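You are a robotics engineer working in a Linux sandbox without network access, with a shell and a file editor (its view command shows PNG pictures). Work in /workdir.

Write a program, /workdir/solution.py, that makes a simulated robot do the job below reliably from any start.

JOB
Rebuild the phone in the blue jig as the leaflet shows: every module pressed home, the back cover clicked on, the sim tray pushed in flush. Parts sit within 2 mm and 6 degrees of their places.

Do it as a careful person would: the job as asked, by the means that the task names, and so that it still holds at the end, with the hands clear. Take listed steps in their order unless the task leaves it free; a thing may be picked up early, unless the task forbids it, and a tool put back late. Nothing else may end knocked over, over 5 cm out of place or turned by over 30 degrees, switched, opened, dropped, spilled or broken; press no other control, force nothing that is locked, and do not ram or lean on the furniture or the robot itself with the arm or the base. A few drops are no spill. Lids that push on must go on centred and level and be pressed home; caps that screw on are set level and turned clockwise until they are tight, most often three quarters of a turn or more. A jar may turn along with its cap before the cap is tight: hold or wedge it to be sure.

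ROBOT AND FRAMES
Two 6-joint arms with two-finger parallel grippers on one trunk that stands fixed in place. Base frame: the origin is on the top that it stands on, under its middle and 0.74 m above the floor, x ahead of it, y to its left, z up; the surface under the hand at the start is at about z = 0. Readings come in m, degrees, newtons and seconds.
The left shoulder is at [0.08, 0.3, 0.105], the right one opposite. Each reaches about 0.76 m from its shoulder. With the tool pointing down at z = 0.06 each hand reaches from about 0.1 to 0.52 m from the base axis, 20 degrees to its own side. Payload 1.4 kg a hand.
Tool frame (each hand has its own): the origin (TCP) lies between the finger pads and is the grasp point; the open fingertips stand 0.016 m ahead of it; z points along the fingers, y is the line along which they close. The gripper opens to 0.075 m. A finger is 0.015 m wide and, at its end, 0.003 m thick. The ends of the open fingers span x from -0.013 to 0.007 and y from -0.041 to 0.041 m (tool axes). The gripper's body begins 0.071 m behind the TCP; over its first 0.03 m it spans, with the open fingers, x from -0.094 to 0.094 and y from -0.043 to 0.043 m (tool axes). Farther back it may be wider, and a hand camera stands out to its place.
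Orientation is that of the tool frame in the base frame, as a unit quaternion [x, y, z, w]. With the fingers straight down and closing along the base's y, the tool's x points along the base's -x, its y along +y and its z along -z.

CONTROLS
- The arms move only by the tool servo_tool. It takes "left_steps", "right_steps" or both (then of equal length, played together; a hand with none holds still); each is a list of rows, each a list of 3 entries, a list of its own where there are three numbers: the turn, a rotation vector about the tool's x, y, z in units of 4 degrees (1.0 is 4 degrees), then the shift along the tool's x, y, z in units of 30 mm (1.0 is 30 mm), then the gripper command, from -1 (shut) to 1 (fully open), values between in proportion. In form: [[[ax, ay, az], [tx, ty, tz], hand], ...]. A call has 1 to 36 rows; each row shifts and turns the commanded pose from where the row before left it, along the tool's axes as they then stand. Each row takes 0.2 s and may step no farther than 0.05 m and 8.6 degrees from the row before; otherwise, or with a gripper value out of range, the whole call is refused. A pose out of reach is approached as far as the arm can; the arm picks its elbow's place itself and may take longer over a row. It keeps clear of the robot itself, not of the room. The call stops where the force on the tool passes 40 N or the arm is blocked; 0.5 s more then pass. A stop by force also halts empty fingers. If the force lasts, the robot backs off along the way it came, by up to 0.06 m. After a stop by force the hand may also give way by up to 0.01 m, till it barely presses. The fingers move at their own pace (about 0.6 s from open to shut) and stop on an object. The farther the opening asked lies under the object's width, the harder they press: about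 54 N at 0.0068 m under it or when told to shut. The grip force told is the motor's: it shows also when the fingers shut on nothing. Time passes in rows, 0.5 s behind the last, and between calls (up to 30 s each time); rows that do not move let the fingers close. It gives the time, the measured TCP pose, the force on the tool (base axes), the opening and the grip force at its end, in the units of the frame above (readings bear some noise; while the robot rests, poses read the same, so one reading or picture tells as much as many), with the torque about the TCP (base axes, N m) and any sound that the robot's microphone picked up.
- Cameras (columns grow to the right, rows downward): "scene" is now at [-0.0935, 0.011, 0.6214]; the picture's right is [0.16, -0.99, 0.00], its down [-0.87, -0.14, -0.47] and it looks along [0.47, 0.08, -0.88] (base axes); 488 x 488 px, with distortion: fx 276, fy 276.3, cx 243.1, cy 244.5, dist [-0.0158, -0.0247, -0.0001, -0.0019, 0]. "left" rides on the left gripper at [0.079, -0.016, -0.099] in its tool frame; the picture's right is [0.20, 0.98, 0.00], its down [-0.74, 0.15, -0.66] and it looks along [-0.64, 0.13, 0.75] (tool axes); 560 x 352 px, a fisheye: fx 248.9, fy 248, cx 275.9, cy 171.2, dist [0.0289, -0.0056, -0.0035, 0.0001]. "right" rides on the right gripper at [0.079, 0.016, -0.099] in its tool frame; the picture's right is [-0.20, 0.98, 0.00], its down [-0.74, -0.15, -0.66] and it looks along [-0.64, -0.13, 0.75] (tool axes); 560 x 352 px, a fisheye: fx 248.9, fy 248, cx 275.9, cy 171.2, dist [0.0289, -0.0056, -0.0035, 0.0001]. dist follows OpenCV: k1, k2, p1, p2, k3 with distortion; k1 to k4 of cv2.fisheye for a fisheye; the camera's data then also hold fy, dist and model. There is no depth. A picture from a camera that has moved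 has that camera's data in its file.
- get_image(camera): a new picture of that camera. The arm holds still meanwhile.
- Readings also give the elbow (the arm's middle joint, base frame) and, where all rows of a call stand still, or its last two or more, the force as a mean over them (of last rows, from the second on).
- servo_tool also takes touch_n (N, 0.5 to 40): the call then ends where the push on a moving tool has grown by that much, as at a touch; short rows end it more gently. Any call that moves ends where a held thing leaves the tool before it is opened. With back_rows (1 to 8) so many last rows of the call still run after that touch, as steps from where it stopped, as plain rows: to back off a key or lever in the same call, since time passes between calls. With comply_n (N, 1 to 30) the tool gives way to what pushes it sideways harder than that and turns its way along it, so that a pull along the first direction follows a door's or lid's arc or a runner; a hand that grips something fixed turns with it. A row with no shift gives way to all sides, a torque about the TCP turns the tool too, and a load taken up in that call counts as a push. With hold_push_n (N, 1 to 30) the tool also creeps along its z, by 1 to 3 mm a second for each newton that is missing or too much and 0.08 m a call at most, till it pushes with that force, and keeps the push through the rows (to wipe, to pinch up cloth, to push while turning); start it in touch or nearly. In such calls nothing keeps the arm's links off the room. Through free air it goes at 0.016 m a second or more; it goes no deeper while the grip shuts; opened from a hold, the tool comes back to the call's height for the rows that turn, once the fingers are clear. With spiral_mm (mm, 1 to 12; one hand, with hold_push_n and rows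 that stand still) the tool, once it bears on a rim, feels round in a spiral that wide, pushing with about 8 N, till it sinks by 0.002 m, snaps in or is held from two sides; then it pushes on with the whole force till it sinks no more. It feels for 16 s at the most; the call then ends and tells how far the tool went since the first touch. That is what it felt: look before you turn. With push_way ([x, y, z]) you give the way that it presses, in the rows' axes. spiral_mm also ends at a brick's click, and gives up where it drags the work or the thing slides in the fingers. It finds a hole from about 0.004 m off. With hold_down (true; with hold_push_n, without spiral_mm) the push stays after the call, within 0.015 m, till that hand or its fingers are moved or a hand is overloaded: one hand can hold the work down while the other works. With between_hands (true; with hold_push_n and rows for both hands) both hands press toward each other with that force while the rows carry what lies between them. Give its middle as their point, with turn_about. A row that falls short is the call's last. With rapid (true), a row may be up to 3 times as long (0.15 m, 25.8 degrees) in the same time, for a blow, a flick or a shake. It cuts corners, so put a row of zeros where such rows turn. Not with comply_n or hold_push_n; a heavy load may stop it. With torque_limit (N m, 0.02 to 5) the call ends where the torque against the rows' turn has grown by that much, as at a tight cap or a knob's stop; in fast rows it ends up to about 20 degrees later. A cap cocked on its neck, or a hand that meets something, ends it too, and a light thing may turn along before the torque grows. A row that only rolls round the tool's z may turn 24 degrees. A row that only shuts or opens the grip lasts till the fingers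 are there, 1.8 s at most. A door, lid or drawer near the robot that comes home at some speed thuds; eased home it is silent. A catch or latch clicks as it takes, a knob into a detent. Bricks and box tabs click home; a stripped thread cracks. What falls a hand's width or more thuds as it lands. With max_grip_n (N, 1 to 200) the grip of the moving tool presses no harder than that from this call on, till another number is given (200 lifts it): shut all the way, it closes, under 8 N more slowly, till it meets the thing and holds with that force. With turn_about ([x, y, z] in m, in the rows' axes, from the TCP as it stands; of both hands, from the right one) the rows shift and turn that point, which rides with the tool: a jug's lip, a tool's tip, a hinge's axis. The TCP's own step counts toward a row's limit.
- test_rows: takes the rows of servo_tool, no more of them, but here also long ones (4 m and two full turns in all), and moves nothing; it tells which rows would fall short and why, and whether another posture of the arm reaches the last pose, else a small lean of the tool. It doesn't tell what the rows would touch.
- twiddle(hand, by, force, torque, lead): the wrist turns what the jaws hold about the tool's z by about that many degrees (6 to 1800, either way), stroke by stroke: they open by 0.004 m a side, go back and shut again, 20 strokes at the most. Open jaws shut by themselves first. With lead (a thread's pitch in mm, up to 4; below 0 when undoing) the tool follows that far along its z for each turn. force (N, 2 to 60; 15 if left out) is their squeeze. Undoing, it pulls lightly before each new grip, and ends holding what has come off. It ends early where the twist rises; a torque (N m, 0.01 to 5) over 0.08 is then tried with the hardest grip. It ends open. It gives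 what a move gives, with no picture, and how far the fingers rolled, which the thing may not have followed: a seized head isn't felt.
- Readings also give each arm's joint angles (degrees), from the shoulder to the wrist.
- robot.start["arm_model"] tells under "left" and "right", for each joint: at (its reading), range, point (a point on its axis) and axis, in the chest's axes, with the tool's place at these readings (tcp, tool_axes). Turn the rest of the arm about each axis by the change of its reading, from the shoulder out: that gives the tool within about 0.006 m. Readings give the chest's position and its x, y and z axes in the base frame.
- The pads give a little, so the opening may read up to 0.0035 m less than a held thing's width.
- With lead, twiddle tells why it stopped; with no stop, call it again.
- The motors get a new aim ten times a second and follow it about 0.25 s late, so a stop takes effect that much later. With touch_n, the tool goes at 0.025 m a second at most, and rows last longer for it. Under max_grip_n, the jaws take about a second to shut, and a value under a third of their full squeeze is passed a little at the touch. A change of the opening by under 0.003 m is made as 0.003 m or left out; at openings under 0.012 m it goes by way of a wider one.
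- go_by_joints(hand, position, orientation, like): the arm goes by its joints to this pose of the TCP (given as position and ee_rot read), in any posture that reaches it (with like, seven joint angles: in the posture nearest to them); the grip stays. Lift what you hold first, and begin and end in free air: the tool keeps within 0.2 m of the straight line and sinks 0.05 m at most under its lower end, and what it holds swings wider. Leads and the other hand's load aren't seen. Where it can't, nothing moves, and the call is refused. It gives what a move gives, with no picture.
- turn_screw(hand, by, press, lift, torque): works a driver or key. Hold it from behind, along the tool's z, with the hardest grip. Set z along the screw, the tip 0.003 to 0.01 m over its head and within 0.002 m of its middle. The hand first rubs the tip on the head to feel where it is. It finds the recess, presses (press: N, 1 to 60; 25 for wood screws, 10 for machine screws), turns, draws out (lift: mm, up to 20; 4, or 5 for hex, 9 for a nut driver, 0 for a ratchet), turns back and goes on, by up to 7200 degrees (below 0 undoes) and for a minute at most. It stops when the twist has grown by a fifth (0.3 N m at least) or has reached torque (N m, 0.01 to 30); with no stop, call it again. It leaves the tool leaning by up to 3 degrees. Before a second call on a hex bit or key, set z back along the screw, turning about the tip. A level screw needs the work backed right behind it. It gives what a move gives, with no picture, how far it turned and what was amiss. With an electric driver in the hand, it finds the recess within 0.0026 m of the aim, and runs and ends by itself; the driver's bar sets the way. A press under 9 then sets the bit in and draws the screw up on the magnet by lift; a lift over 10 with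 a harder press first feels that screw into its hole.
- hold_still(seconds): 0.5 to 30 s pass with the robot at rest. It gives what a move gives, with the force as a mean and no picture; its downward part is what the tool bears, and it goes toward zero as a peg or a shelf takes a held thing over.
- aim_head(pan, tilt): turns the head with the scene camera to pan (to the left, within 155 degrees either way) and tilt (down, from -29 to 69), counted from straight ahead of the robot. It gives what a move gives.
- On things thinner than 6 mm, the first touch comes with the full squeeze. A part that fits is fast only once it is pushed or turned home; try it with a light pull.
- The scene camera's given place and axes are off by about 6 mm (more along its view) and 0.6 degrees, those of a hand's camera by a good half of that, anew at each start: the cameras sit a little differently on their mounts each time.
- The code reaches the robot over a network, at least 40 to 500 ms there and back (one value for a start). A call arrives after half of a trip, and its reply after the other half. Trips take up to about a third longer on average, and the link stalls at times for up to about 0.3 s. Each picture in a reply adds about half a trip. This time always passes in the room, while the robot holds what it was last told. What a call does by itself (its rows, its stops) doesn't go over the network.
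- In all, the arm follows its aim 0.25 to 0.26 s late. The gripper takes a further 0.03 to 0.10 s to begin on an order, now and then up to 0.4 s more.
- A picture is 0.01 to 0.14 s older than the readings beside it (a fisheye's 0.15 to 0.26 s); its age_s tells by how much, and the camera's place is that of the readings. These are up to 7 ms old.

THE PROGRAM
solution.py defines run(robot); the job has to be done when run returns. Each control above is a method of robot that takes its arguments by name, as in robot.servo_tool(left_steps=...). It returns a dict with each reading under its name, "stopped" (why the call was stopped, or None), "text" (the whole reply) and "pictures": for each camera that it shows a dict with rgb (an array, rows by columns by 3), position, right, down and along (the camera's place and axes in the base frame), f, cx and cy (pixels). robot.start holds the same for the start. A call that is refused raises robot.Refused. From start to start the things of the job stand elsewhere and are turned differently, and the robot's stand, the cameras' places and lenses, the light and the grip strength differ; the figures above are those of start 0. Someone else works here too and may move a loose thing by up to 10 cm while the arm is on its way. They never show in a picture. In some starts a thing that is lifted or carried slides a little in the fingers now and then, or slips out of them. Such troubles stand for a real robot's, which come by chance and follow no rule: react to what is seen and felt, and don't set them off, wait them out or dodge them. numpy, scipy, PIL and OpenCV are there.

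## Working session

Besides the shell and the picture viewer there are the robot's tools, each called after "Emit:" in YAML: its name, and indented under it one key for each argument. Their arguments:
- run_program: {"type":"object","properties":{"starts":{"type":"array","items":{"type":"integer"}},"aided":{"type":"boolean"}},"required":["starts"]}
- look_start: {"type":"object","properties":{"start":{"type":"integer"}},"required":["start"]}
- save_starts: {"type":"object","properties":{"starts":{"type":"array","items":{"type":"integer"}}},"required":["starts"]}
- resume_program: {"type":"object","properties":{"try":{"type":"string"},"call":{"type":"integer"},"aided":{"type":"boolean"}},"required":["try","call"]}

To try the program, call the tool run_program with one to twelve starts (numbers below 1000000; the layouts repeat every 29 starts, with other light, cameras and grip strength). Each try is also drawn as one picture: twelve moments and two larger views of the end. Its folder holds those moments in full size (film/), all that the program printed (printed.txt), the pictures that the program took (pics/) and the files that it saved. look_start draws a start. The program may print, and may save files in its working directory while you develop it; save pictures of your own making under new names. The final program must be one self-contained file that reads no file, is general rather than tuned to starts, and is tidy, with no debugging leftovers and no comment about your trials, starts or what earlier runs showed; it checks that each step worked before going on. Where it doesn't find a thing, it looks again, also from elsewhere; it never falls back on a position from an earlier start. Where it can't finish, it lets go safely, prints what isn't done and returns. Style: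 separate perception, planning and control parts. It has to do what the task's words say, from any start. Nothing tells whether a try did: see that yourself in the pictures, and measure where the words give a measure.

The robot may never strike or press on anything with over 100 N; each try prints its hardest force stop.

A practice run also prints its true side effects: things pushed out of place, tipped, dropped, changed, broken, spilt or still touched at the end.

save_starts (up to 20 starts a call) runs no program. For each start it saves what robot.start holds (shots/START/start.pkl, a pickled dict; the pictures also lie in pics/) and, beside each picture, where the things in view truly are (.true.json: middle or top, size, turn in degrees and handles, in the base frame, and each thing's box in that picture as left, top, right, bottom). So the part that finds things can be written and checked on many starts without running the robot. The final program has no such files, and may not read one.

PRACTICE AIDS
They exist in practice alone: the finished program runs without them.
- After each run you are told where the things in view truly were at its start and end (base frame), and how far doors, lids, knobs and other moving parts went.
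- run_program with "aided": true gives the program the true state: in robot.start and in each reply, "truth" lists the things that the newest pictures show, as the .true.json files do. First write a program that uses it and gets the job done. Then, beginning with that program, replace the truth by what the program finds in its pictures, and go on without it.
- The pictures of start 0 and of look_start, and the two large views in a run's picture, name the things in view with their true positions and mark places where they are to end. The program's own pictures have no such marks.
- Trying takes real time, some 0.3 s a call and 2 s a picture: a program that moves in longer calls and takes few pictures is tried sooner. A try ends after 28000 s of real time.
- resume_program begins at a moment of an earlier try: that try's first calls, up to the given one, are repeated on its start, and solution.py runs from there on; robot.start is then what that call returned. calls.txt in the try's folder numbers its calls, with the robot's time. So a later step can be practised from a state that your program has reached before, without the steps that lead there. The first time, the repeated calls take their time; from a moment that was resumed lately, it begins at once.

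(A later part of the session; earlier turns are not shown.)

```bash
cd /workdir && cat src/g_plan.py src/h_control.py
```

```text
# ----------------------------------------------------------------------------
# Planning: which hand takes a part, and how.
# ----------------------------------------------------------------------------

class Trouble(Exception):
    """A step did not work."""


TRAVEL_HEIGHT = 52.0
SEARCH_HEIGHT = 80.0
LEAST_ROOM = 3.0
LEAST_OVERLAP = 1.4
LETTING_GO = 4.0
PARKING = {"left": hand_pose((245, 330, 145), 0, 15), "right": hand_pose((245, -330, 145), 0, 15)}


@dataclass
class Grasp:
    """A hand, which of a part's grips it uses, its tip's pose in the part's frame, the part's width
    between the fingers, how much higher they could hold it, and their opening as they come down."""
    side: str
    kind: int
    pose: np.ndarray
    width: float
    spare: float
    cost: float
    opening: float = WIDEST

    def likeness(self, other):
        """What it costs to try this after another one has failed."""
        return 4 * (self.kind == other.kind) + 6 * (np.linalg.norm(turn_of(inverse(self.pose) @ other.pose)) < 8)


def leaning_pose(point, yaw, pitch):
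    """Tip pose whose lower corner is at the point's height."""
    return raised(hand_pose(point, yaw, pitch), 0.4 * TIP_LENGTH * abs(np.sin(np.radians(pitch))))


def headroom(relief, tip, narrowest, widest):
    """How far a tip pose must be raised for the fingers to clear the relief at these openings."""
    points = []
    for height in (0, 1, 2, 4, 7, 11, 16, 22, 30):
        along = np.arange(TIP_LENGTH / 2, -TIP_LENGTH / 2 - 0.9 * height - 0.1, -0.75)
        across = np.arange(narrowest / 2 + 0.3, widest / 2 + 3.5 + 0.19 * height, 0.5)
        points.append(np.stack(np.meshgrid(along, np.r_[across, -across], -height), -1).reshape(-1, 3))
    points = carry(tip, np.vstack(points))
    return float((relief(points) - points[:, 2]).max())


def strain(scene, side, tips):
    """Cost of working at each set of tip poses, for the arm and for the gripper's nearness to tall things.
    It is infinite where a pose is out of reach, at its own height or at that of travel."""
    tips = np.array([[[tip, at_height(tip, max(TRAVEL_HEIGHT, tip[2, 3]))] for tip in row] for row in tips])
    angles = scene.estimate.angles(side, tips)
    room = scene.estimate.chains[side].room(angles).min((1, 2))
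    stretch = np.nan_to_num(np.clip(85 - angles[..., 2], 0, None)).max((1, 2))
    body = (GRIPPER_BODY @ np.swapaxes(tips[:, :, 0, :3, :3], -1, -2)) + tips[:, :, :1, :3, 3]
    crowding = (scene.skyline(body) - body[..., 2]).clip(0, 100).max((1, 2))
    return np.where(room < LEAST_ROOM, np.inf, 0.15 * stretch + np.clip(8 - room, 0, None) + 0.3 * crowding)


def grasps(scene, part, places):
    """The ways to hold a part at all of these places, best first."""
    yaws, pitches = {"y": (0, 180), "x": (90, -90)}, (0, 5, -5, 10, -10, 15, -15, 20, -20)
    if part is SIM_TRAY:
        yaws, pitches = {"y": (0,)}, (30, 25, 35, 20, 15)
    ways = []
    for rank, (axis, point, width) in enumerate(part.grips):
        flank = np.add(point, np.multiply((1, 0, 0) if axis == "x" else (0, 1, 0), width / 2 - 0.4))
        spare = part.height(flank) - point[2] - LEAST_OVERLAP
        ways += [(rank, leaning_pose(point, yaw, pitch), width, spare, 10 * rank + 0.8 * abs(pitch - pitches[0]))
                 for yaw in yaws[axis] for pitch in pitches]
    found = []
    for side in PARKING:
        costs = strain(scene, side, [[place @ way[1] for place in places] for way in ways])
        found += [Grasp(side, *way[:4], way[4] + cost) for way, cost in zip(ways, costs) if cost < np.inf]
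    return sorted(found, key=lambda grasp: grasp.cost)


def with_room(grasp, place, relief):
    """A grasp raised and narrowed until the fingers clear what is around the part; None if they cannot."""
    options = []
    for gap, handicap in ((8 + 0.1 * grasp.width, 0), (LETTING_GO, 0.5)):
        opening = min(grasp.width + gap, WIDEST)
        lift = max(headroom(relief, place @ grasp.pose, grasp.width, opening), 0)
        options.append((lift + handicap, lift, opening))
    _, lift, opening = min(options)
    if lift > grasp.spare:
        return None
    return replace(grasp, pose=raised(grasp.pose, lift), spare=grasp.spare - lift, opening=opening)


def viewpoints(scene, centre):
    """Hands and tip poses from which to search around a place, the easiest and most different first."""
    found = []
    for yaw in range(-180, 180, 45):
        tips = [flat_pose(*centre[:2], 0, yaw) @ hand_pose((-back, 0, SEARCH_HEIGHT), 0, pitch)
                for back, pitch in ((10, -20), (35, -10), (60, 0), (110, 0))]
        options = [(cost + 3 * rank, side, rank) for side in PARKING
                   for rank, cost in enumerate(strain(scene, side, [[tip] for tip in tips]))]
        cost, side, rank = min(options)
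        if cost < np.inf:
            found.append((cost + 10 * (yaw % 90 > 0), side, tips[rank]))
    return [entry[1:] for entry in sorted(found, key=lambda entry: entry[0])]


def stopovers(scene, part, here, seat):
    """Free places on the table to set a part down and take it anew, best first."""
    outline = np.array([(x, y, 0) for x in np.linspace(-0.5, 0.5, 5) for y in np.linspace(-0.5, 0.5, 9)]) * part.size
    shifts = sorted(np.mgrid[-300:301:15, -300:301:15].reshape(2, -1).T, key=np.linalg.norm)
    found = []
    for turn in (45, -45, 75, -75, 110, -110, 0):
        places = [flat_pose(*(here[:2, 3] + shift), 0, yaw_of(here) + turn) for shift in shifts]
        room = scene.clearance(part, np.array([carry(place, outline) for place in places])).min(1)
        for place in [place for place, free in zip(places, room) if free > 20][:60:6]:
            legs = [grasps(scene, part, ends) for ends in ((here, place), (place, seat))]
            if all(legs):
                found.append((legs[0][0].cost + legs[1][0].cost + 0.05 * np.linalg.norm(place[:2, 3] - here[:2, 3]), place))
    return [place for _, place in sorted(found, key=lambda entry: entry[0])]


def pressing_pose(tip, point, solids):
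    """A tip pose, moved so that the lowest spot of the shut fingers bears on the solids over a point."""
    spot = (*point[:2], surface(solids, np.array([point[:2]], float))[0])
    corner = 0.4 * TIP_LENGTH * np.sign(tip[2, 0].round(1)) * tip[:3, 0]
    return pose(spot + corner - tip[:3, 3]) @ tip


def pushing_poses(seat):
    """Tip poses at which a corner of the shut fingers has pushed the tray home."""
    end = carry(seat, (-SIM_TRAY.size[0] / 2, 0, -0.5))
    return [hand_pose(end, yaw_of(seat) + yaw, pitch) @ pose((TIP_LENGTH / 2, 0, 0))
            for yaw in (0, 15, -15, 30, -30) for pitch in (48, 54)]


def overlooking_poses(seat):
    """Tip poses from which the camera looks down on the tray's outer end."""
    end = carry(seat, (-SIM_TRAY.size[0] / 2, 0, 0))
    return [hand_pose((*end[:2], TRAVEL_HEIGHT), yaw_of(seat) + yaw, pitch)
            for pitch in (0, 15) for yaw in (0, 25, -25, 50, -50)]


# ----------------------------------------------------------------------------
# Control: one hand, moved in true coordinates.
# ----------------------------------------------------------------------------

class Hand:
    """The soft joints trail their command by a `slack`, which is tracked and allowed for.
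    The first joint, which bears no weight, also trails its motor by some backlash."""

    ROWS_PER_CALL = 36
    BLOCKED = 4.0
    BACKLASH = 0.13
    USUAL_SLACK = np.array([0.24, 0.3, 0.15, 0.1, 0.07, 0.08])
    STIFFNESS = np.array([24.4, 24.4, 24.4, 12.0, 12.0, 12.0])
    MOST_SLACK = np.array([0.7, 1.0, 1.0, 0.8, 0.5, 0.5])

    def __init__(self, robot, side, estimate):
        self.robot, self.side, self.estimate = robot, side, estimate
        self.chain = estimate.chains[side]
        self.sounds = []
        self._read(robot.start, robot.start[f"{side}_joint angles"][0])
        self.slack = np.zeros(6)
        picture = robot.start["pictures"][side]
        self.lens = Lens(picture)
        self.mount = inverse(camera_pose(picture)) @ self.chain.forward(self.angles) @ TIP_IN_TOOL
        self.asked_opening = self.opening

    def _read(self, reply, swing):
        tool = np.eye(4)
        tool[:3, :3] = Rotation.from_quat(reply[f"{self.side}_ee_rot"]).as_matrix()
        tool[:3, 3] = np.multiply(reply[f"{self.side}_position"], 1000)
        self.angles = self.chain.solve(tool, np.array(reply[f"{self.side}_joint angles"])[self.chain.used])
        self.angles[0] += np.clip(swing - self.angles[0], -self.BACKLASH, self.BACKLASH)
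        self.opening = reply[f"{self.side}_opening"] * 1000
        self.sounds += [sound for sound in ("snap", "pop") if sound in (reply.get("heard") or "")]

    @property
    def tip(self):
        return self.estimate.tip(self.side, self.angles)

    @property
    def camera(self):
        return self.tip @ inverse(self.mount)

    def picture(self):
        return self.robot.get_image(camera=self.side)["pictures"][self.side]["rgb"].astype(np.float32)

    def _rows(self, commands):
        grip = float(np.clip(2 * self.asked_opening / WIDEST - 1, -1, 1))
        tools = self.chain.forward(np.array([self.angles + self.slack, *commands]))
        return {f"{self.side}_steps": [[(turn_of(step) / 4).tolist(), (step[:3, 3] / 30).tolist(), grip]
                                       for step in np.linalg.inv(tools[:-1]) @ tools[1:]]}

    def _play(self, commands, **options):
        """Run through joint commands, one to a row. Returns why it stopped early, if it did."""
        for first in range(0, len(commands), self.ROWS_PER_CALL):
            batch = commands[first:first + self.ROWS_PER_CALL]
            swing = self.angles[0]
            for command in batch:
                swing = np.clip(swing, command[0] - 3 * self.BACKLASH, command[0] + 3 * self.BACKLASH)
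            reply = self.robot.servo_tool(**self._rows(batch), **options)
            self._read(reply, swing)
            if reply["stopped"] or "out of reach" in reply["text"]:
                self.slack = np.zeros(6)
                return reply["stopped"] or "out of reach"
            self.slack = batch[-1] - self.angles
        return None

    def _path(self, tips, pace, turning=7):
        """Joint angles that take the wrist along straight lines, turning the way that the joints allow."""
        ends = self.estimate.angles(self.side, tips)
        if np.isnan(ends).any():
            raise Trouble(f"the {self.side} hand cannot reach so far")
        path = [self.angles]
        for end in ends:
            samples = self.chain.forward(np.linspace(path[-1], end, 9))
            steps = np.linalg.inv(samples[:-1]) @ samples[1:]
            length, turn = (8 * np.linalg.norm(part, axis=1).max() for part in (steps[:, :3, 3], turn_of(steps)))
            seeds = np.linspace(path[-1], end, int(max(length / pace, turn / turning)) + 2)
            line = self.chain.forward(seeds)
            guide = np.c_[(line @ self.chain.roll_centre)[:, :2, 3], line[:, 2, 3]]
            line[:, :3, 3] += np.linspace(guide[0], guide[-1], len(line)) - guide
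            angles = self.chain.solve(line, seeds)
            path += list(np.where(np.isnan(angles), seeds, angles)[1:])

    def _lead(self, path):
        """Commands for a path: each joint is led by the slack that its direction takes."""
        slack, commands = self.slack.clip(-self.MOST_SLACK, self.MOST_SLACK), []
        for before, angles in zip(path, path[1:]):
            change = angles - before
            slack = slack + (np.sign(change) * self.USUAL_SLACK - slack) * np.minimum(abs(change) / 0.08, 1)
            commands.append(angles + slack)
        return commands

    def can_reach(self, *tips):
        """Ask the robot whether the arm gets through these poses without meeting itself."""
        path = self._path(tips, 400, 40)[1:]
        return "fall short" not in self.robot.test_rows(**self._rows(path))["text"]

    def move(self, *tips, opening=None, pace=30.0, free=True):
        """Move through true tip poses. A move through `free` air also corrects the tracked slack."""
        if opening is not None:
            self.asked_opening = opening
        step = twist_of(inverse(self.tip) @ tips[-1])
        self.estimate.stir(self.side, np.linalg.norm(step[:3]) + 2 * np.linalg.norm(step[3:]))
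        path = self._path(tips, pace)
        commands = self._lead(path)
        stopped = self._play(commands + commands[-1:])
        if stopped:
            raise Trouble(f"the {self.side} hand did not get through: {stopped}")
        if free:
            self.slack += 0.3 * (commands[-1] - path[-1] - self.slack)
            self.slack = self.slack.clip(-self.MOST_SLACK, self.MOST_SLACK)

    def miss(self, goal):
        """How far the tip is off a goal: sideways, and in height."""
        offset = self.tip[:3, 3] - goal[:3, 3]
        return np.linalg.norm(offset[:2]), abs(offset[2])

    def settle(self, goal, tolerance, tries=8):
        """Move to a goal and correct by the readings until it is met (sideways, and in height)."""
        for moves in range(tries):
            if np.less(self.miss(goal), tolerance).all():
                break
            log("MISS", moves, np.round(self.miss(goal), 1)) if moves and max(self.miss(goal)) > 2.2 else None
            if moves >= 2 and max(self.miss(goal)) > self.BLOCKED:
                raise Trouble(f"something is in the {self.side} hand's way")
            self.move(goal, pace=6)

    def grip(self, opening, force=None, ease=0.0):
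        """Move the fingers alone. The arm gives up a share `ease` of its slack, so as not to creep or press on."""
        self.asked_opening = opening
        self.estimate.stir(self.side, 5)
        command = self.angles + (1 - ease) * self.slack
        self._play([command] * (4 if force else 1), **({"max_grip_n": force} if force else {}))

    def close_on(self, width, force):
        """Shut the fingers. Returns whether they hold something of this width, which the pads narrow a little."""
        self.grip(0, force, ease=0.7)
        return abs(self.opening - width + 0.7) < 1.5

    def push(self, forces, until=None):
        """Push on what the tip touches with one force after another, then ease off.
        With `until`, stop as soon as that sound is heard, and return whether it was."""
        base, heard = self.angles + self.slack, len(self.sounds)
        tips = self.chain.forward(self.angles + 0.01 * np.eye(7, 6)) @ TIP_IN_TOOL
        commands = base + forces @ (tips[:6, :3, 3] - tips[6, :3, 3]).T / 0.01 / self.STIFFNESS
        for batch in commands[:, None] if until else [commands]:
            ramps = zip([self.angles + self.slack, *batch], batch)
            stopped = self._play([row for before, after in ramps for row in ((before + after) / 2, after, after)])
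            if stopped or until in self.sounds[heard:]:
                break
        if not stopped:
            self._play(list(np.linspace(self.angles + self.slack, base, 5)[1:]) + [base])
        return until in self.sounds[heard:]
```

```bash
cd /workdir && cat src/i_job.py
```

```text
# ----------------------------------------------------------------------------
# Control: the steps of the job.
# ----------------------------------------------------------------------------

ATTEMPTS = 6
GRIP_FORCE = 15.0
PROUD = 1.2  # how high a part that snaps in rests until it is pressed
RUN_UP = 26.0
SNAPPING = np.outer((9, 15, 21, 27, 33), (0, 0, -1))
SEATING = np.outer((10, 20), (0, 0, -1))
RUBBING = np.array([(0, 0, -6), (0, -6, -6), (6, 0, -6), (-6, 0, -6), (0, 6, -6), (0, 0, -6)])


class Job:
    def __init__(self, robot):
        start = robot.start
        self.robot = robot
        self.estimate = Estimate({side: Chain(start["arm_model"][side], start["chest position"]) for side in ("left", "right")})
        self.scene = Scene(robot, self.estimate)
        self.hands = {side: Hand(robot, side, self.estimate) for side in self.estimate.chains}
        self.busy = None
        self.grasp = self.taken_from = None
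        self.tried = []
        self.mishaps = (Trouble, robot.Refused, ValueError, cv2.error)

    # Getting about

    def seat(self, part):
        return self.estimate.place("jig") @ flat_pose(*part.seat)

    def take_turn(self, side=None):
        """Clear the other hand, or both, out of the way."""
        if self.busy not in (side, None):
            self.travel(self.hands[self.busy], PARKING[self.busy])
        self.busy = side
        return self.hands.get(side)

    def travel(self, hand, goal, opening=None):
        """Up, over and down to a goal."""
        if hand.tip[2, 3] < TRAVEL_HEIGHT - 12:
            hand.move(at_height(hand.tip, TRAVEL_HEIGHT), pace=10)
        route = [at_height(tip, TRAVEL_HEIGHT) for tip in (hand.tip, goal) if tip[2, 3] < TRAVEL_HEIGHT - 3]
        hand.move(*route, goal, opening=opening)

    def align(self, hand, goal, look, tolerance, tries=4):
        """Move and look in turns until the hand is at a goal, which the looks may shift."""
        for _ in range(tries):
            hand.settle(goal(), np.multiply(tolerance, 0.8))
            look()
            if np.less(hand.miss(goal()), tolerance).all():
                return True
        return False

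    def reachable(self, side, tips):
        """Whether a hand can come down to all of these poses, with some room to spare."""
        hand, route = self.take_turn(side), []
        for tip in tips:
            inward = hand.chain.points[0] - tip[:3, 3]
            above = at_height(tip, max(TRAVEL_HEIGHT, tip[2, 3]))
            route += [above, pose((*(6 * inward[:2] / np.linalg.norm(inward[:2])), -3)) @ tip, above]
        return hand.can_reach(*route)

    def first_reachable(self, tips):
        """The first of some poses in the jig's frame that a hand can come up to from the slot's side, and that hand."""
        for tip, side in product(tips, sorted(self.hands, key=lambda side: side != self.busy)):
            route = [self.estimate.place("jig") @ pose((-out, 0, 0)) @ tip for out in (RUN_UP, 0)]
            if strain(self.scene, side, [route])[0] < np.inf and self.reachable(side, route[:1]):
                return self.hands[side], tip
        raise Trouble("no hand gets at the phone from the slot's side")

    # Looking

    def begin(self):
        """Lift the hands over whatever stands near them, and get to know them and the table."""
        for side, hand in self.hands.items():
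            hand.move(pose((*(hand.tip - PARKING[side])[:2, 3], 0)) @ PARKING[side], PARKING[side], opening=WIDEST)
            first = self.robot.start["pictures"][side]["rgb"].astype(np.float32)
            if not (self.scene.calibrate(hand, first) or self.scene.calibrate(hand, hand.picture())):
                raise Trouble(f"the {side} camera does not show its fingers")
        self.survey()

    def survey(self):
        """With the hands away, find the large things on the table, if need be with the head turned."""
        self.take_turn()
        in_use = {"jig", *(where.holder for where in self.scene.parts.values())}
        picture = self.scene.overview()
        missing = self.scene.survey(picture, [name for name in (*FIXTURES, BACK_COVER.name) if name in in_use])
        for turn in (20, -20):
            missing = missing and self.scene.survey(self.scene.overview(turn), missing)
        self.scene.chart(picture)
        never_seen = [name for name in FIXTURES if name not in self.scene.from_afar]
        if never_seen:
            raise Trouble(f"the {never_seen[0]} is nowhere to be seen")

    def look(self, hand, fixture, part=None, freedom=None):
        """Make sure of a fixture. Returns a part's pose on its holder, or None if it does not show there."""
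        for _ in range(2):
            sighting = self.scene.look(hand, fixture, part, freedom)
            if sighting.fixture:
                return sighting.part
        raise Trouble(f"the {fixture} is not where it was")

    def watch_part(self, hand, part):
        """See that a part lies where it is thought to, and follow it if it has shifted."""
        where = self.scene.parts[part]
        seen = self.look(hand, where.holder, part, ASTRAY if where.astray else LYING)
        if seen is None:
            raise Trouble(f"the {part.name} is not where it was")
        self.scene.follow(part, seen, hand.camera[:3, 3])

    def watch_load(self, hand, part):
        """Look at the jig, and follow the held part if it has slid in the fingers."""
        seen = self.look(hand, "jig", part, abs(np.kron(np.eye(2), self.scene.parts[part].pose[:3, :3].T)) @ HELD)
        if seen is not None:
            self.scene.follow_slide(part, seen, inverse(hand.mount)[:3, 3])

    def find(self, part, centre):
        """Search around a place for a part, from one side after another."""
        for side, tip in viewpoints(self.scene, centre):
            if self.reachable(side, [tip]):
                self.travel(self.hands[side], tip, WIDEST)
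                place = self.scene.search(self.hands[side], part, centre)
                if place is not None:
                    return self.scene.note(part, place)
        raise Trouble(f"the {part.name} is nowhere to be seen")

    # Taking and setting down

    def choose(self, part, places):
        """The best grasp with which a hand can take a part at the first place and bring it to the others."""
        relief, failed = self.scene.relief(part), [grasp for other, grasp in self.tried if other is part]
        ways = sorted(grasps(self.scene, part, places), key=lambda way: way.cost + sum(map(way.likeness, failed)))
        for grasp in islice(filter(None, (with_room(way, places[0], relief) for way in ways)), 14):
            if self.reachable(grasp.side, [place @ grasp.pose for place in places]):
                return grasp
        return None

    def pick(self, part, grasp):
        hand = self.take_turn(grasp.side)

        def goal():
            return self.scene.place_of(part) @ grasp.pose

        def look():
            self.watch_part(hand, part)

        self.travel(hand, at_height(goal(), TRAVEL_HEIGHT), grasp.opening)
        look()
        self.tried.append((part, grasp))
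        hand.move(raised(goal(), part.size[2] - grasp.pose[2, 3] + 6))
        look()
        self.align(hand, goal, look, (0.9, 0.6))
        if grasp.spare < 1:
            hand.move(raised(goal(), -2), pace=2, free=False)
        self.grasp, self.taken_from = grasp, self.scene.place_of(part)
        if not hand.close_on(grasp.width, GRIP_FORCE):
            hand.grip(grasp.opening)
            raise Trouble(f"the fingers missed the {part.name}")
        self.tried.pop()
        off = twist_of(inverse(goal()) @ hand.tip) * (1, 0, grasp.spare >= 1, 0, 1, 0)
        log("held off", off)
        self.scene.parts[part] = Whereabouts(hand.side, inverse(grasp.pose @ pose(off[:3], off[3:])))
        hand.move(raised(hand.tip, 12), pace=6)

    def set_down(self, part, place):
        """Lay the held part down at a place."""
        hand, held = self.hands[self.grasp.side], self.scene.parts[part].pose
        self.travel(hand, raised(place, 8) @ inverse(held))
        hand.move(raised(place, -2) @ inverse(held), pace=2, free=False)
        self.scene.note(part, at_height(hand.tip @ held, place[2, 3]))
        hand.grip(self.grasp.opening, ease=1)
        hand.move(raised(hand.tip, 20), pace=8)

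    def fetch(self, part):
        """Take a part so that it can be put in, by way of a stopover if the wrist cannot turn that far."""
        for _ in range(3):
            here, seat = self.scene.place_of(part), self.seat(part)
            if part is SIM_TRAY:
                seat = seat @ pose((-part.size[0] - 10, 0, 0))
            grasp = self.choose(part, [here, seat])
            if grasp:
                return self.pick(part, grasp)
            for place in stopovers(self.scene, part, here, seat)[:8]:
                grasp = self.choose(part, [place, seat]) and self.choose(part, [here, place])
                if grasp:
                    self.pick(part, grasp)
                    self.set_down(part, place)
                    break
            else:
                break
        raise Trouble(f"no hand can take the {part.name} where it lies")

    # Building in

    def lay_in(self, part):
        """Let the held part go just over its seat, as low as the opening fingers have room."""
        hand, where, width = self.take_turn(self.grasp.side), self.scene.parts[part], self.grasp.width

        def goal(height):
            return raised(self.seat(part), height) @ inverse(where.pose)

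        def look():
            self.watch_load(hand, part)

        def drop():
            return max(headroom(self.scene.relief(part), goal(0), width, width + LETTING_GO) + 1.5, PROUD * part.snaps) + 0.35

        self.travel(hand, at_height(goal(0), TRAVEL_HEIGHT - 5))
        look()
        hover = max(drop() + 1.5, RIM + 3 - part.seat[2])
        hand.move(goal(hover + 2))
        self.align(hand, lambda: goal(hover), look, (0.9, 1.6), 2)
        height = drop()
        log("drop", height, "hover", hover)
        if not any(self.align(hand, lambda: goal(height), look, tolerance) for tolerance in ((0.5, 0.85), (0.9, 1.1))):
            raise Trouble(f"the {part.name} does not come to rest over its seat")
        log("release", hand.tip[:3, 3] - goal(height)[:3, 3])
        hand.grip(width + LETTING_GO)
        self.scene.parts[part] = Whereabouts("jig", raised(flat_pose(*part.seat), PROUD * part.snaps))
        hand.move(raised(hand.tip, 12), pace=6)
        seen = self.look(hand, "jig", part, LANDED)
        if seen is not None and not alike(part, seen, self.scene.parts[part].pose, 3, 15):
            raise Trouble(f"the {part.name} has landed beside its seat")

    def press(self, part, grasp):
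        """Press a part home with the shut fingers. Rubbing it to and fro takes it off a pocket's edge.
        It is home when it snaps; without a snap, when it is felt and seen to lie in its seat."""
        hand, seated = self.take_turn(grasp.side), flat_pose(*part.seat)
        self.scene.parts[part] = Whereabouts("jig", seated)
        tip = pressing_pose(seated @ grasp.pose, part.seat, self.scene.solids_of("jig"))

        def goal(height):
            return raised(self.estimate.place("jig") @ tip, height)

        if hand.miss(goal(0))[0] > 15:
            self.travel(hand, goal(15))
        hand.move(goal(8), opening=0)
        if hand.opening > 2:
            hand.grip(0)
        self.align(hand, lambda: goal(4.5), lambda: self.look(hand, "jig"), (0.9, 1.5))
        hand.move(goal(-2), pace=3, free=False)
        log("touch", (hand.tip - goal(0))[:3, 3])
        for attempt in range(3):
            if attempt or not part.snaps:
                hand.push(RUBBING @ self.estimate.place("jig")[:3, :3].T)
            snapped = hand.push(SNAPPING if part.snaps else SEATING, until="snap")
            height = hand.tip[2, 3] - goal(0)[2, 3]
            log("after", (hand.tip - goal(0))[:3, 3], snapped)
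            if snapped or height < (-1.5 if part.snaps else 1.1):
                break
        hand.move(raised(hand.tip, 15), pace=8)
        if not snapped:
            hand.grip(grasp.opening)
            seen = self.look(hand, "jig", part, LANDED)
            in_place = not part.snaps if seen is None else alike(part, seen, seated, 2, 8)
            if not (in_place and -1.5 < height < 1.1):
                raise Trouble(f"the {part.name} does not go home")

    def insert(self, part):
        """Put the held tray's inner end into its slot. It is aimed high, since a blocked end slides down."""
        hand, where = self.take_turn(self.grasp.side), self.scene.parts[part]

        def goal(out, height):
            return self.seat(part) @ pose((-part.size[0] - out, 0, height)) @ inverse(where.pose)

        def look():
            self.watch_load(hand, part)

        def enters(height):
            self.align(hand, lambda: goal(5, height), look, (0.5, 0.6))
            for out in (2, -1, -4, -7, -10, -12):
                hand.move(goal(out, height if out > -5 else 0.4), pace=2, free=False)
                log("insert", out, (hand.tip - goal(out, 0))[:3, 3])
                if hand.miss(goal(out, 0))[0] > 3:
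                    return False
            return hand.miss(goal(-12, 0))[1] < 2.2

        self.travel(hand, goal(14, 2))
        look()
        if not any(enters(height) for height in (1, 1.8, 1.4, 2.5, 0.3, 1.8)):
            hand.move(goal(14, 2), pace=6)
            raise Trouble(f"the {part.name} does not go into its slot")
        self.scene.parts[part] = Whereabouts("jig", flat_pose(*part.seat) @ pose((12 - part.size[0], 0, 0)))
        hand.grip(self.grasp.width + LETTING_GO)
        hand.move(pose(-24 * self.seat(part)[:3, 0]) @ hand.tip, pace=6)
        if self.look(hand, "jig", part, SLIDING) is None:
            raise Trouble(f"the {part.name} has not stayed in its slot")

    def is_flush(self, part):
        """Look from above whether the tray still sticks out."""
        hand, tip = self.first_reachable(overlooking_poses(flat_pose(*part.seat)))
        self.travel(hand, self.estimate.place("jig") @ tip, WIDEST)
        self.look(hand, "jig")
        return not self.scene.sticks_out(hand, part)

    def push_flush(self, part):
        """Push the tray in with a corner of the shut fingers, until it is seen to be flush."""
        for height, force in ((0, 10), (-1, 16), (1, 16), (0, 24)):
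            hand, tip = self.first_reachable(pushing_poses(flat_pose(*part.seat)))

            def goal(out):
                return self.estimate.place("jig") @ pose((-out, 0, height)) @ tip

            if np.less(hand.miss(goal(RUN_UP)), (30, 15)).all():
                hand.move(goal(RUN_UP), opening=0)
            else:
                self.travel(hand, goal(RUN_UP), 0)
            self.align(hand, lambda: goal(RUN_UP - 3), lambda: self.look(hand, "jig"), (1, 1))
            for out in (17, 11, 5, -2):
                hand.move(goal(out), pace=2, free=False)
            hand.push(np.outer((force / 2, force), self.seat(part)[:3, 0]))
            log("pushed", (hand.tip - goal(0))[:3, 3])
            hand.move(goal(15), pace=6)
            if self.is_flush(part):
                return
        raise Trouble(f"the {part.name} does not go in flush")

    def build_in(self, part):
        """Do whatever is left to do for a part, from where it is now."""
        def on_its_seat():
            where, shift = self.scene.parts[part], np.array([20, 2.5]) if part is SIM_TRAY else 2.5
            return where.holder == "jig" and (abs(where.pose[:2, 3] - part.seat[:2]) < shift).all() and \
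                abs(wrap(yaw_of(where.pose), part.symmetry)) < 8 and where.pose[2, 3] > part.seat[2] - 3

        if self.scene.parts[part].holder not in self.hands and not on_its_seat():
            self.fetch(part)
        if self.scene.parts[part].holder in self.hands:
            (self.insert if part is SIM_TRAY else self.lay_in)(part)
        if part is SIM_TRAY:
            self.push_flush(part)
        else:
            self.press(part, self.grasp)

    def recover(self, part):
        """After a mishap, find out anew where the part and everything else is."""
        hand = self.hands.get(self.scene.parts[part].holder)
        if hand and not hand.close_on(self.grasp.width, GRIP_FORCE):
            self.scene.note(part, flat_pose(*hand.tip[:2, 3]), ())
            hand.grip(self.grasp.width + LETTING_GO)
            hand = None
        self.survey()
        where = self.scene.parts[part]
        if hand is None and (part is not SIM_TRAY or where.holder != "jig" or where.astray):
            self.find(part, self.scene.place_of(part)[:3, 3])

    def fit_in(self, part):
        for attempt in range(ATTEMPTS):
            try:
                if attempt:
                    self.recover(part)
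                return self.build_in(part)
            except self.mishaps as trouble:
                print(f"Trouble with the {part.name}: {trouble}")
                log("TROUBLE", part.name, trouble)
        raise Trouble(f"the {part.name} is still not in after {ATTEMPTS} attempts")

    def mend(self, parts):
        """Press the parts that snap in once more, if one has been heard to pop out."""
        if any("pop" in hand.sounds for hand in self.hands.values()):
            for hand in self.hands.values():
                hand.sounds.clear()
            for part in parts:
                if part.snaps:
                    self.press(part, grasps(self.scene, part, [self.seat(part)])[0])

    def retire(self):
        """Put back what is still in a hand, and take the hands away."""
        for _ in range(3):
            try:
                for part, where in list(self.scene.parts.items()):
                    if where.holder in self.hands:
                        self.set_down(part, self.taken_from)
                return self.take_turn()
            except self.mishaps as trouble:
                print(f"Trouble in taking the hands away: {trouble}")


def run(robot):
    job, done = Job(robot), []
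    try:
        job.begin()
        for part in LEAFLET_ORDER:
            job.fit_in(part)
            done.append(part)
            job.mend(done)
    except job.mishaps as trouble:
        print(f"Stopped, because {trouble}.")
        print("Not built in:", ", ".join(part.name for part in LEAFLET_ORDER[len(done):]))
    job.retire()
```

```bash
cd /workdir && cat build.sh dev/harness.py dev/exp12.py dev/exp15.py dev/f.sh dev/core.py; nproc; free -g
```

```text
#!/bin/bash
# build.sh [experiment]  : with an argument appends the harness and dev/<experiment>.py; without, strips the dev lines
cd /workdir
if [ -n "$1" ]; then cat src/*.py dev/harness.py dev/$1.py > solution.py
else cat src/*.py | grep -vE '^ *log\(|# dev$' > solution.py; fi
python -m py_compile solution.py && rm -rf __pycache__


import pickle, time, os
np.set_printoptions(suppress=True, linewidth=220, precision=2)
LOG = open('log.txt', 'w')
def log(*a): print(*a, file=LOG, flush=True)
JOB = []
RESUME = open('/workdir/dev/resume.txt').read().split() if os.path.exists('/workdir/dev/resume.txt') else []
class Spy:
    def __init__(s, robot):
        s.r = robot; s.start = robot.start; s.Refused = robot.Refused; s.n = 0; s.pics = 0; s.rec = []; s.truth = robot.start.get('truth'); s.looks = {}; s.states = {}; s.saved = None
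        if RESUME:
            d = pickle.load(open('/workdir/runs/%s/states.pkl' % RESUME[0], 'rb')); s.n = int(RESUME[1]); s.start = d['start']; s.saved = d['states'][s.n]; s.pics = s.saved['pics']
    def __getattr__(s, name):
        def call(**k):
            t = time.time(); r = getattr(s.r, name)(**k); s.n += 1
            if r.get('truth'): s.truth = r['truth']
            s.rec.append((name, k, {a: b for a, b in r.items()}))
            if name == 'get_image': s.pics += 1; log('   #%d picture %d %s' % (s.n, s.pics, k['camera'])); return r
            if name == 'test_rows': log('   #%d test' % s.n, r['text'][:150].replace('\n', ' ')); return r
            h = 'left' if 'left_steps' in k or k.get('hand') == 'left' else 'right'
            extra = [l[:110] for l in r['text'].split('\n') if not l.startswith(('clock', 'left_', 'right_', 'chest', 'head', 'left joints', 'right joints'))]
            log('   #%d %s %s rows %d %s t=%.1f F=%s op=%.1f gf=%s' % (s.n, name[:5], h, len(k.get(h + '_steps', [])), {a: b for a, b in k.items() if not a.endswith('_steps')} or '', r['clock'], r[h + '_force'], r[h + '_opening'] * 1000, r[h + '_grip_force']), 'NOTE %s' % extra if extra else '')
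            return r
        return call
    def save(s):
        pickle.dump(dict(start=s.start, rec=s.rec, looks=s.looks, first_pic=s.saved['pics'] if s.saved else 0), open('rec.pkl', 'wb'))
        pickle.dump(dict(start=s.start, states=s.states), open('states.pkl', 'wb'))
def snap(scene, hand, name, focus=None, k=3):
    image, bodies = scene.last
    w = window_of(hand.lens, [focus or bodies[0]], 25 if focus else 8)
    if min(p.stop - p.start for p in w) < 8: return
    s = Comparison(hand.lens, image, bodies, w)
    im = np.hstack([((a.clip(0, 255) / 255) ** 0.7 * 255)[::-1, ::-1, ::-1] for a in (s.seen, s.model)]).astype(np.uint8)
    cv2.imwrite(name + '.png', cv2.resize(im, None, fx=k, fy=k, interpolation=cv2.INTER_CUBIC))
def true_of(robot, name):
    for t in robot.truth or []:
        if name in t['name'] and 'centre' in t: return np.array(t['centre']) * 1000, (t['yaw'] + 270) % 360 - 180, t['tilt'], np.array(t['foot_top_z']) * 1000
real_run = run
def run(robot):
    robot = Spy(robot)
    try: main(robot)
    finally:
        if JOB: robot.states[robot.n] = state_of(JOB[0], robot); log('== @%d end' % robot.n)
        robot.save()
def state_of(job, robot):
    return pickle.loads(pickle.dumps(dict(pics=robot.pics, state=job.estimate.state, cov=job.estimate.covariance, busy=job.busy, grasp=job.grasp and vars(job.grasp), taken_from=job.taken_from, afar=job.scene.from_afar, room=job.scene.room, head=job.scene.head_turn,
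        hands={k: {a: b for a, b in vars(h).items() if a not in ('robot', 'estimate', 'chain', 'lens')} for k, h in job.hands.items()},
        parts={p.name: vars(w) for p, w in job.scene.parts.items()})))
def restore(job, robot):
    d = robot.saved
    if not d: return False
    n = len(d['state']); job.estimate.state[:n] = d['state']; job.estimate.covariance[:n, :n] = d['cov']; job.busy = (d['busy'] or [None])[0] if isinstance(d['busy'], list) else d['busy']
    if d.get('grasp'): job.grasp = Grasp(**d['grasp'])
    job.taken_from = d.get('taken_from'); job.scene.from_afar = d.get('afar', {}); job.scene.head_turn = d.get('head', 0); job.scene.room = d.get('room', np.full((238, 150), 99.0))
    for k, h in d['hands'].items(): vars(job.hands[k]).update(h)
    job.scene.parts.update({p: Whereabouts(**d['parts'][p.name]) for p in LEAFLET_ORDER if p.name in d['parts']})
    return True
def instrument(job, robot, snaps=True):
    JOB.append(job); S = job.scene; E = job.estimate; old = S.look
    def look(hand, fixture, part=None, freedom=None, **k):
        t = time.time(); before = hand.tip; r = old(hand, fixture, part, freedom, **k)
        a = S.last[1][0]; b = S.last[1][2] if len(S.last[1]) > 2 else None
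        msg = 'L%d %s m%.2f s%.1f jump %s tip %s' % (robot.pics, fixture[:3], a.match, getattr(E, 'surprise', -1), (hand.tip - before)[:3, 3].round(1), (inverse(E.place(fixture)) @ hand.tip)[:3, 3].round(1))
        if b is not None and b.covariance is not None:
            ref = flat_pose(*part.seat) if fixture == 'jig' else flat_pose(*part.post[:2], POST_TOP) if part.post else np.eye(4)
            msg += ' | m%.2f e%.2f px%d rel %s' % (b.match, b.evidence, b.pixels, twist_of(inverse(a.pose @ ref) @ b.pose).round(1))
        tr = true_of(robot, part.name) if part is not None and robot.truth else None
        if tr: msg += ' TRUE %s %.0f tilt %s' % (tr[0], tr[1], tr[2])
        log(msg)
        robot.looks[robot.pics] = dict(side=hand.side, fixture=fixture, part=part and part.name, call=robot.n, anchor=a.pose, subject=None if b is None else b.pose, mount=hand.mount, opening=hand.opening, parts={p.name: dict(vars(w)) for p, w in S.parts.items()}, truth=robot.truth, angles=hand.angles, tip=hand.tip, place=E.place(fixture))
        if snaps and (b is not None or part is not None): snap(S, hand, 'L%03d' % robot.pics, b or a, 3 if b else 2)
        return r
    S.look = look
    for name in [n for n in vars(Job) if not n.startswith('_') and n not in ('seat', 'travel', 'align', 'take_turn', 'look', 'reachable', 'watch_load', 'watch_part', 'mend', 'build_in') and callable(vars(Job)[n])]:
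        def wrapped(*a, _f=getattr(job, name), _n=name, **k):
            robot.states[robot.n] = state_of(job, robot)
            log('== @%d' % robot.n, _n, *[getattr(x, 'name', None) or (x.side + ' yaw %.0f pitch %.0f' % (yaw_of(x.pose @ pose(turn=(0, 180, 0))), -np.degrees(np.arcsin(x.pose[2, 0]))) + ' cost %.1f' % x.cost if isinstance(x, Grasp) else '') for x in a], 'wall %.0f' % (time.time() - T0)); return _f(*a, **k)
        setattr(job, name, wrapped)
T0 = time.time()
def main(robot):
    job = Job(robot); instrument(job, robot); restored = restore(job, robot)
    first = LEAFLET_ORDER.index(next(p for p in LEAFLET_ORDER if p.name.startswith(RESUME[2].replace('_', ' ')))) if len(RESUME) > 2 else 0
    last = LEAFLET_ORDER.index(next(p for p in LEAFLET_ORDER if p.name.startswith(RESUME[3].replace('_', ' ')))) if len(RESUME) > 3 else 12
    try:
        restored or job.begin()
        for i, part in list(enumerate(LEAFLET_ORDER))[first:last + 1]:
            job.fit_in(part)
            job.mend(LEAFLET_ORDER[:i + 1])
            log('RESULT', part.name, true_of(robot, part.name), true_of(robot, 'phone frame'))
    except (Trouble, robot.Refused) as t:
        log('STOPPED', t); print('STOPPED', t)
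    job.retire()
def main(robot):
    # the whole job, with about half of the parts dropped once on their way
    job = Job(robot); instrument(job, robot); restored = restore(job, robot)
    rng = np.random.default_rng(int(abs(robot.start['left_position'][2]) * 1e5) + 1)
    to_drop = set() if RESUME else {p for p in LEAFLET_ORDER if rng.random() < DROP_RATE or p.name in ALWAYS}
    first = LEAFLET_ORDER.index(next(p for p in LEAFLET_ORDER if p.name.startswith(RESUME[2].replace('_', ' ')))) if len(RESUME) > 2 else 0
    last = LEAFLET_ORDER.index(next(p for p in LEAFLET_ORDER if p.name.startswith(RESUME[3].replace('_', ' ')))) if len(RESUME) > 3 else 12
    travel = job.travel
    def faulty(hand, goal, opening=None):
        part = next((p for p in to_drop if job.scene.parts[p].holder == hand.side), None)
        if part is None: return travel(hand, goal, opening)
        to_drop.remove(part)
        hand.move(at_height(hand.tip, TRAVEL_HEIGHT), pace=10)
        cmds = hand._lead(hand._path([at_height(goal, TRAVEL_HEIGHT - 5)], 30))[:33]; k = int(rng.integers(1, len(cmds) + 1))
        rows = hand._rows((cmds + cmds[-1:] * 2)[:k + 2])
        for row in rows[hand.side + '_steps'][k:]: row[2] = min(1, 2 * (job.grasp.width + 8) / 75 - 1)
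        reply = robot.servo_tool(**rows); hand._read(reply, hand.angles[0]); hand.slack = np.zeros(6); hand.asked_opening = hand.opening
        log('DROP', part.name, k, len(cmds), hand.tip[:3, 3])
        raise Trouble('injected drop')
    job.travel = faulty
    restored or job.begin()
    for i, part in list(enumerate(LEAFLET_ORDER))[first:last + 1]:
        try:
            if len(RESUME) > 4 and i == first: job.recover(part)
            job.fit_in(part)
            job.mend(LEAFLET_ORDER[:i + 1])
        except (Trouble, robot.Refused) as t:
            log('STOPPED', t); job.retire()
        log('RESULT', part.name, true_of(robot, part.name), true_of(robot, 'phone frame'))
    job.retire()
DROP_RATE = 0.45; ALWAYS = ()
ATTEMPTS = 4
#!/bin/bash
# f.sh RUN FROM_PATTERN [lines] [width] : compact log view
sed -n "/$2/,\$p" /workdir/runs/$1/log.txt | sed -e 's/array//g' -e 's/servo //' -e 's/rows /r/' -e 's/ wall .*//' -e 's/^   //' -e 's/  */ /g' -e 's/ t=[0-9.]*//' | grep -vE "picture [0-9]|^drift|r2 F=.{0,24}op=[0-9.]* gf=[0-9.]* $|first_reach|every row" | cut -c1-${4:-150} | head -${3:-40}
import sys,os,glob,time
sys.path.insert(0,'/workdir/dev')
from view import *
import numpy as np
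np.set_printoptions(suppress=True,linewidth=200,precision=2)
for f in sorted(glob.glob('/workdir/src/*.py')): exec(compile(open(f).read(),f,'exec'))
def campose(pic):
    T=np.eye(4); R=np.c_[pic['right'],pic['down'],pic['along']]
    T[:3,:3]=Rotation.from_matrix(R).as_matrix(); T[:3,3]=np.array(pic['position'])*1000
    return T
def ortho(lens,img,T,xr,yr,z,k=8):
    # T: cam<-body ; picture with +X up and +Y left
    X,Y=np.meshgrid(np.arange(xr[1],xr[0],-1/k),np.arange(yr[1],yr[0],-1/k),indexing='ij')
    uv=lens.project(carry(T,np.stack([X,Y,np.full_like(X,z)],-1))).astype(np.float32)
    return cv2.remap(img,uv[...,0],uv[...,1],cv2.INTER_CUBIC)
def grid(im,xr,yr,k,step=10,alpha=0.35):
    im=np.ascontiguousarray(np.clip(im,0,255).astype(np.uint8)); o=im.copy()
    for x in range(int(np.ceil(xr[0]/step))*step,int(xr[1])+1,step):
        r=int(round((xr[1]-x)*k)); cv2.line(o,(0,r),(im.shape[1],r),(255,255,0),1); cv2.putText(im,str(x),(2,r-2),0,0.45,(255,0,0),1)
    for y in range(int(np.ceil(yr[0]/step))*step,int(yr[1])+1,step):
        c=int(round((yr[1]-y)*k)); cv2.line(o,(c,0),(c,im.shape[0]),(255,255,0),1); cv2.putText(im,str(y),(c+2,im.shape[0]-4),0,0.45,(255,0,0),1)
    return cv2.addWeighted(im,1-alpha,o,alpha,0)
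LOGS=[]
def log(*a): LOGS.append(a)
2
               total        used        free      shared  buff/cache   available
Mem:               3           0           3           0           0           3
Swap:              0           0           0
```

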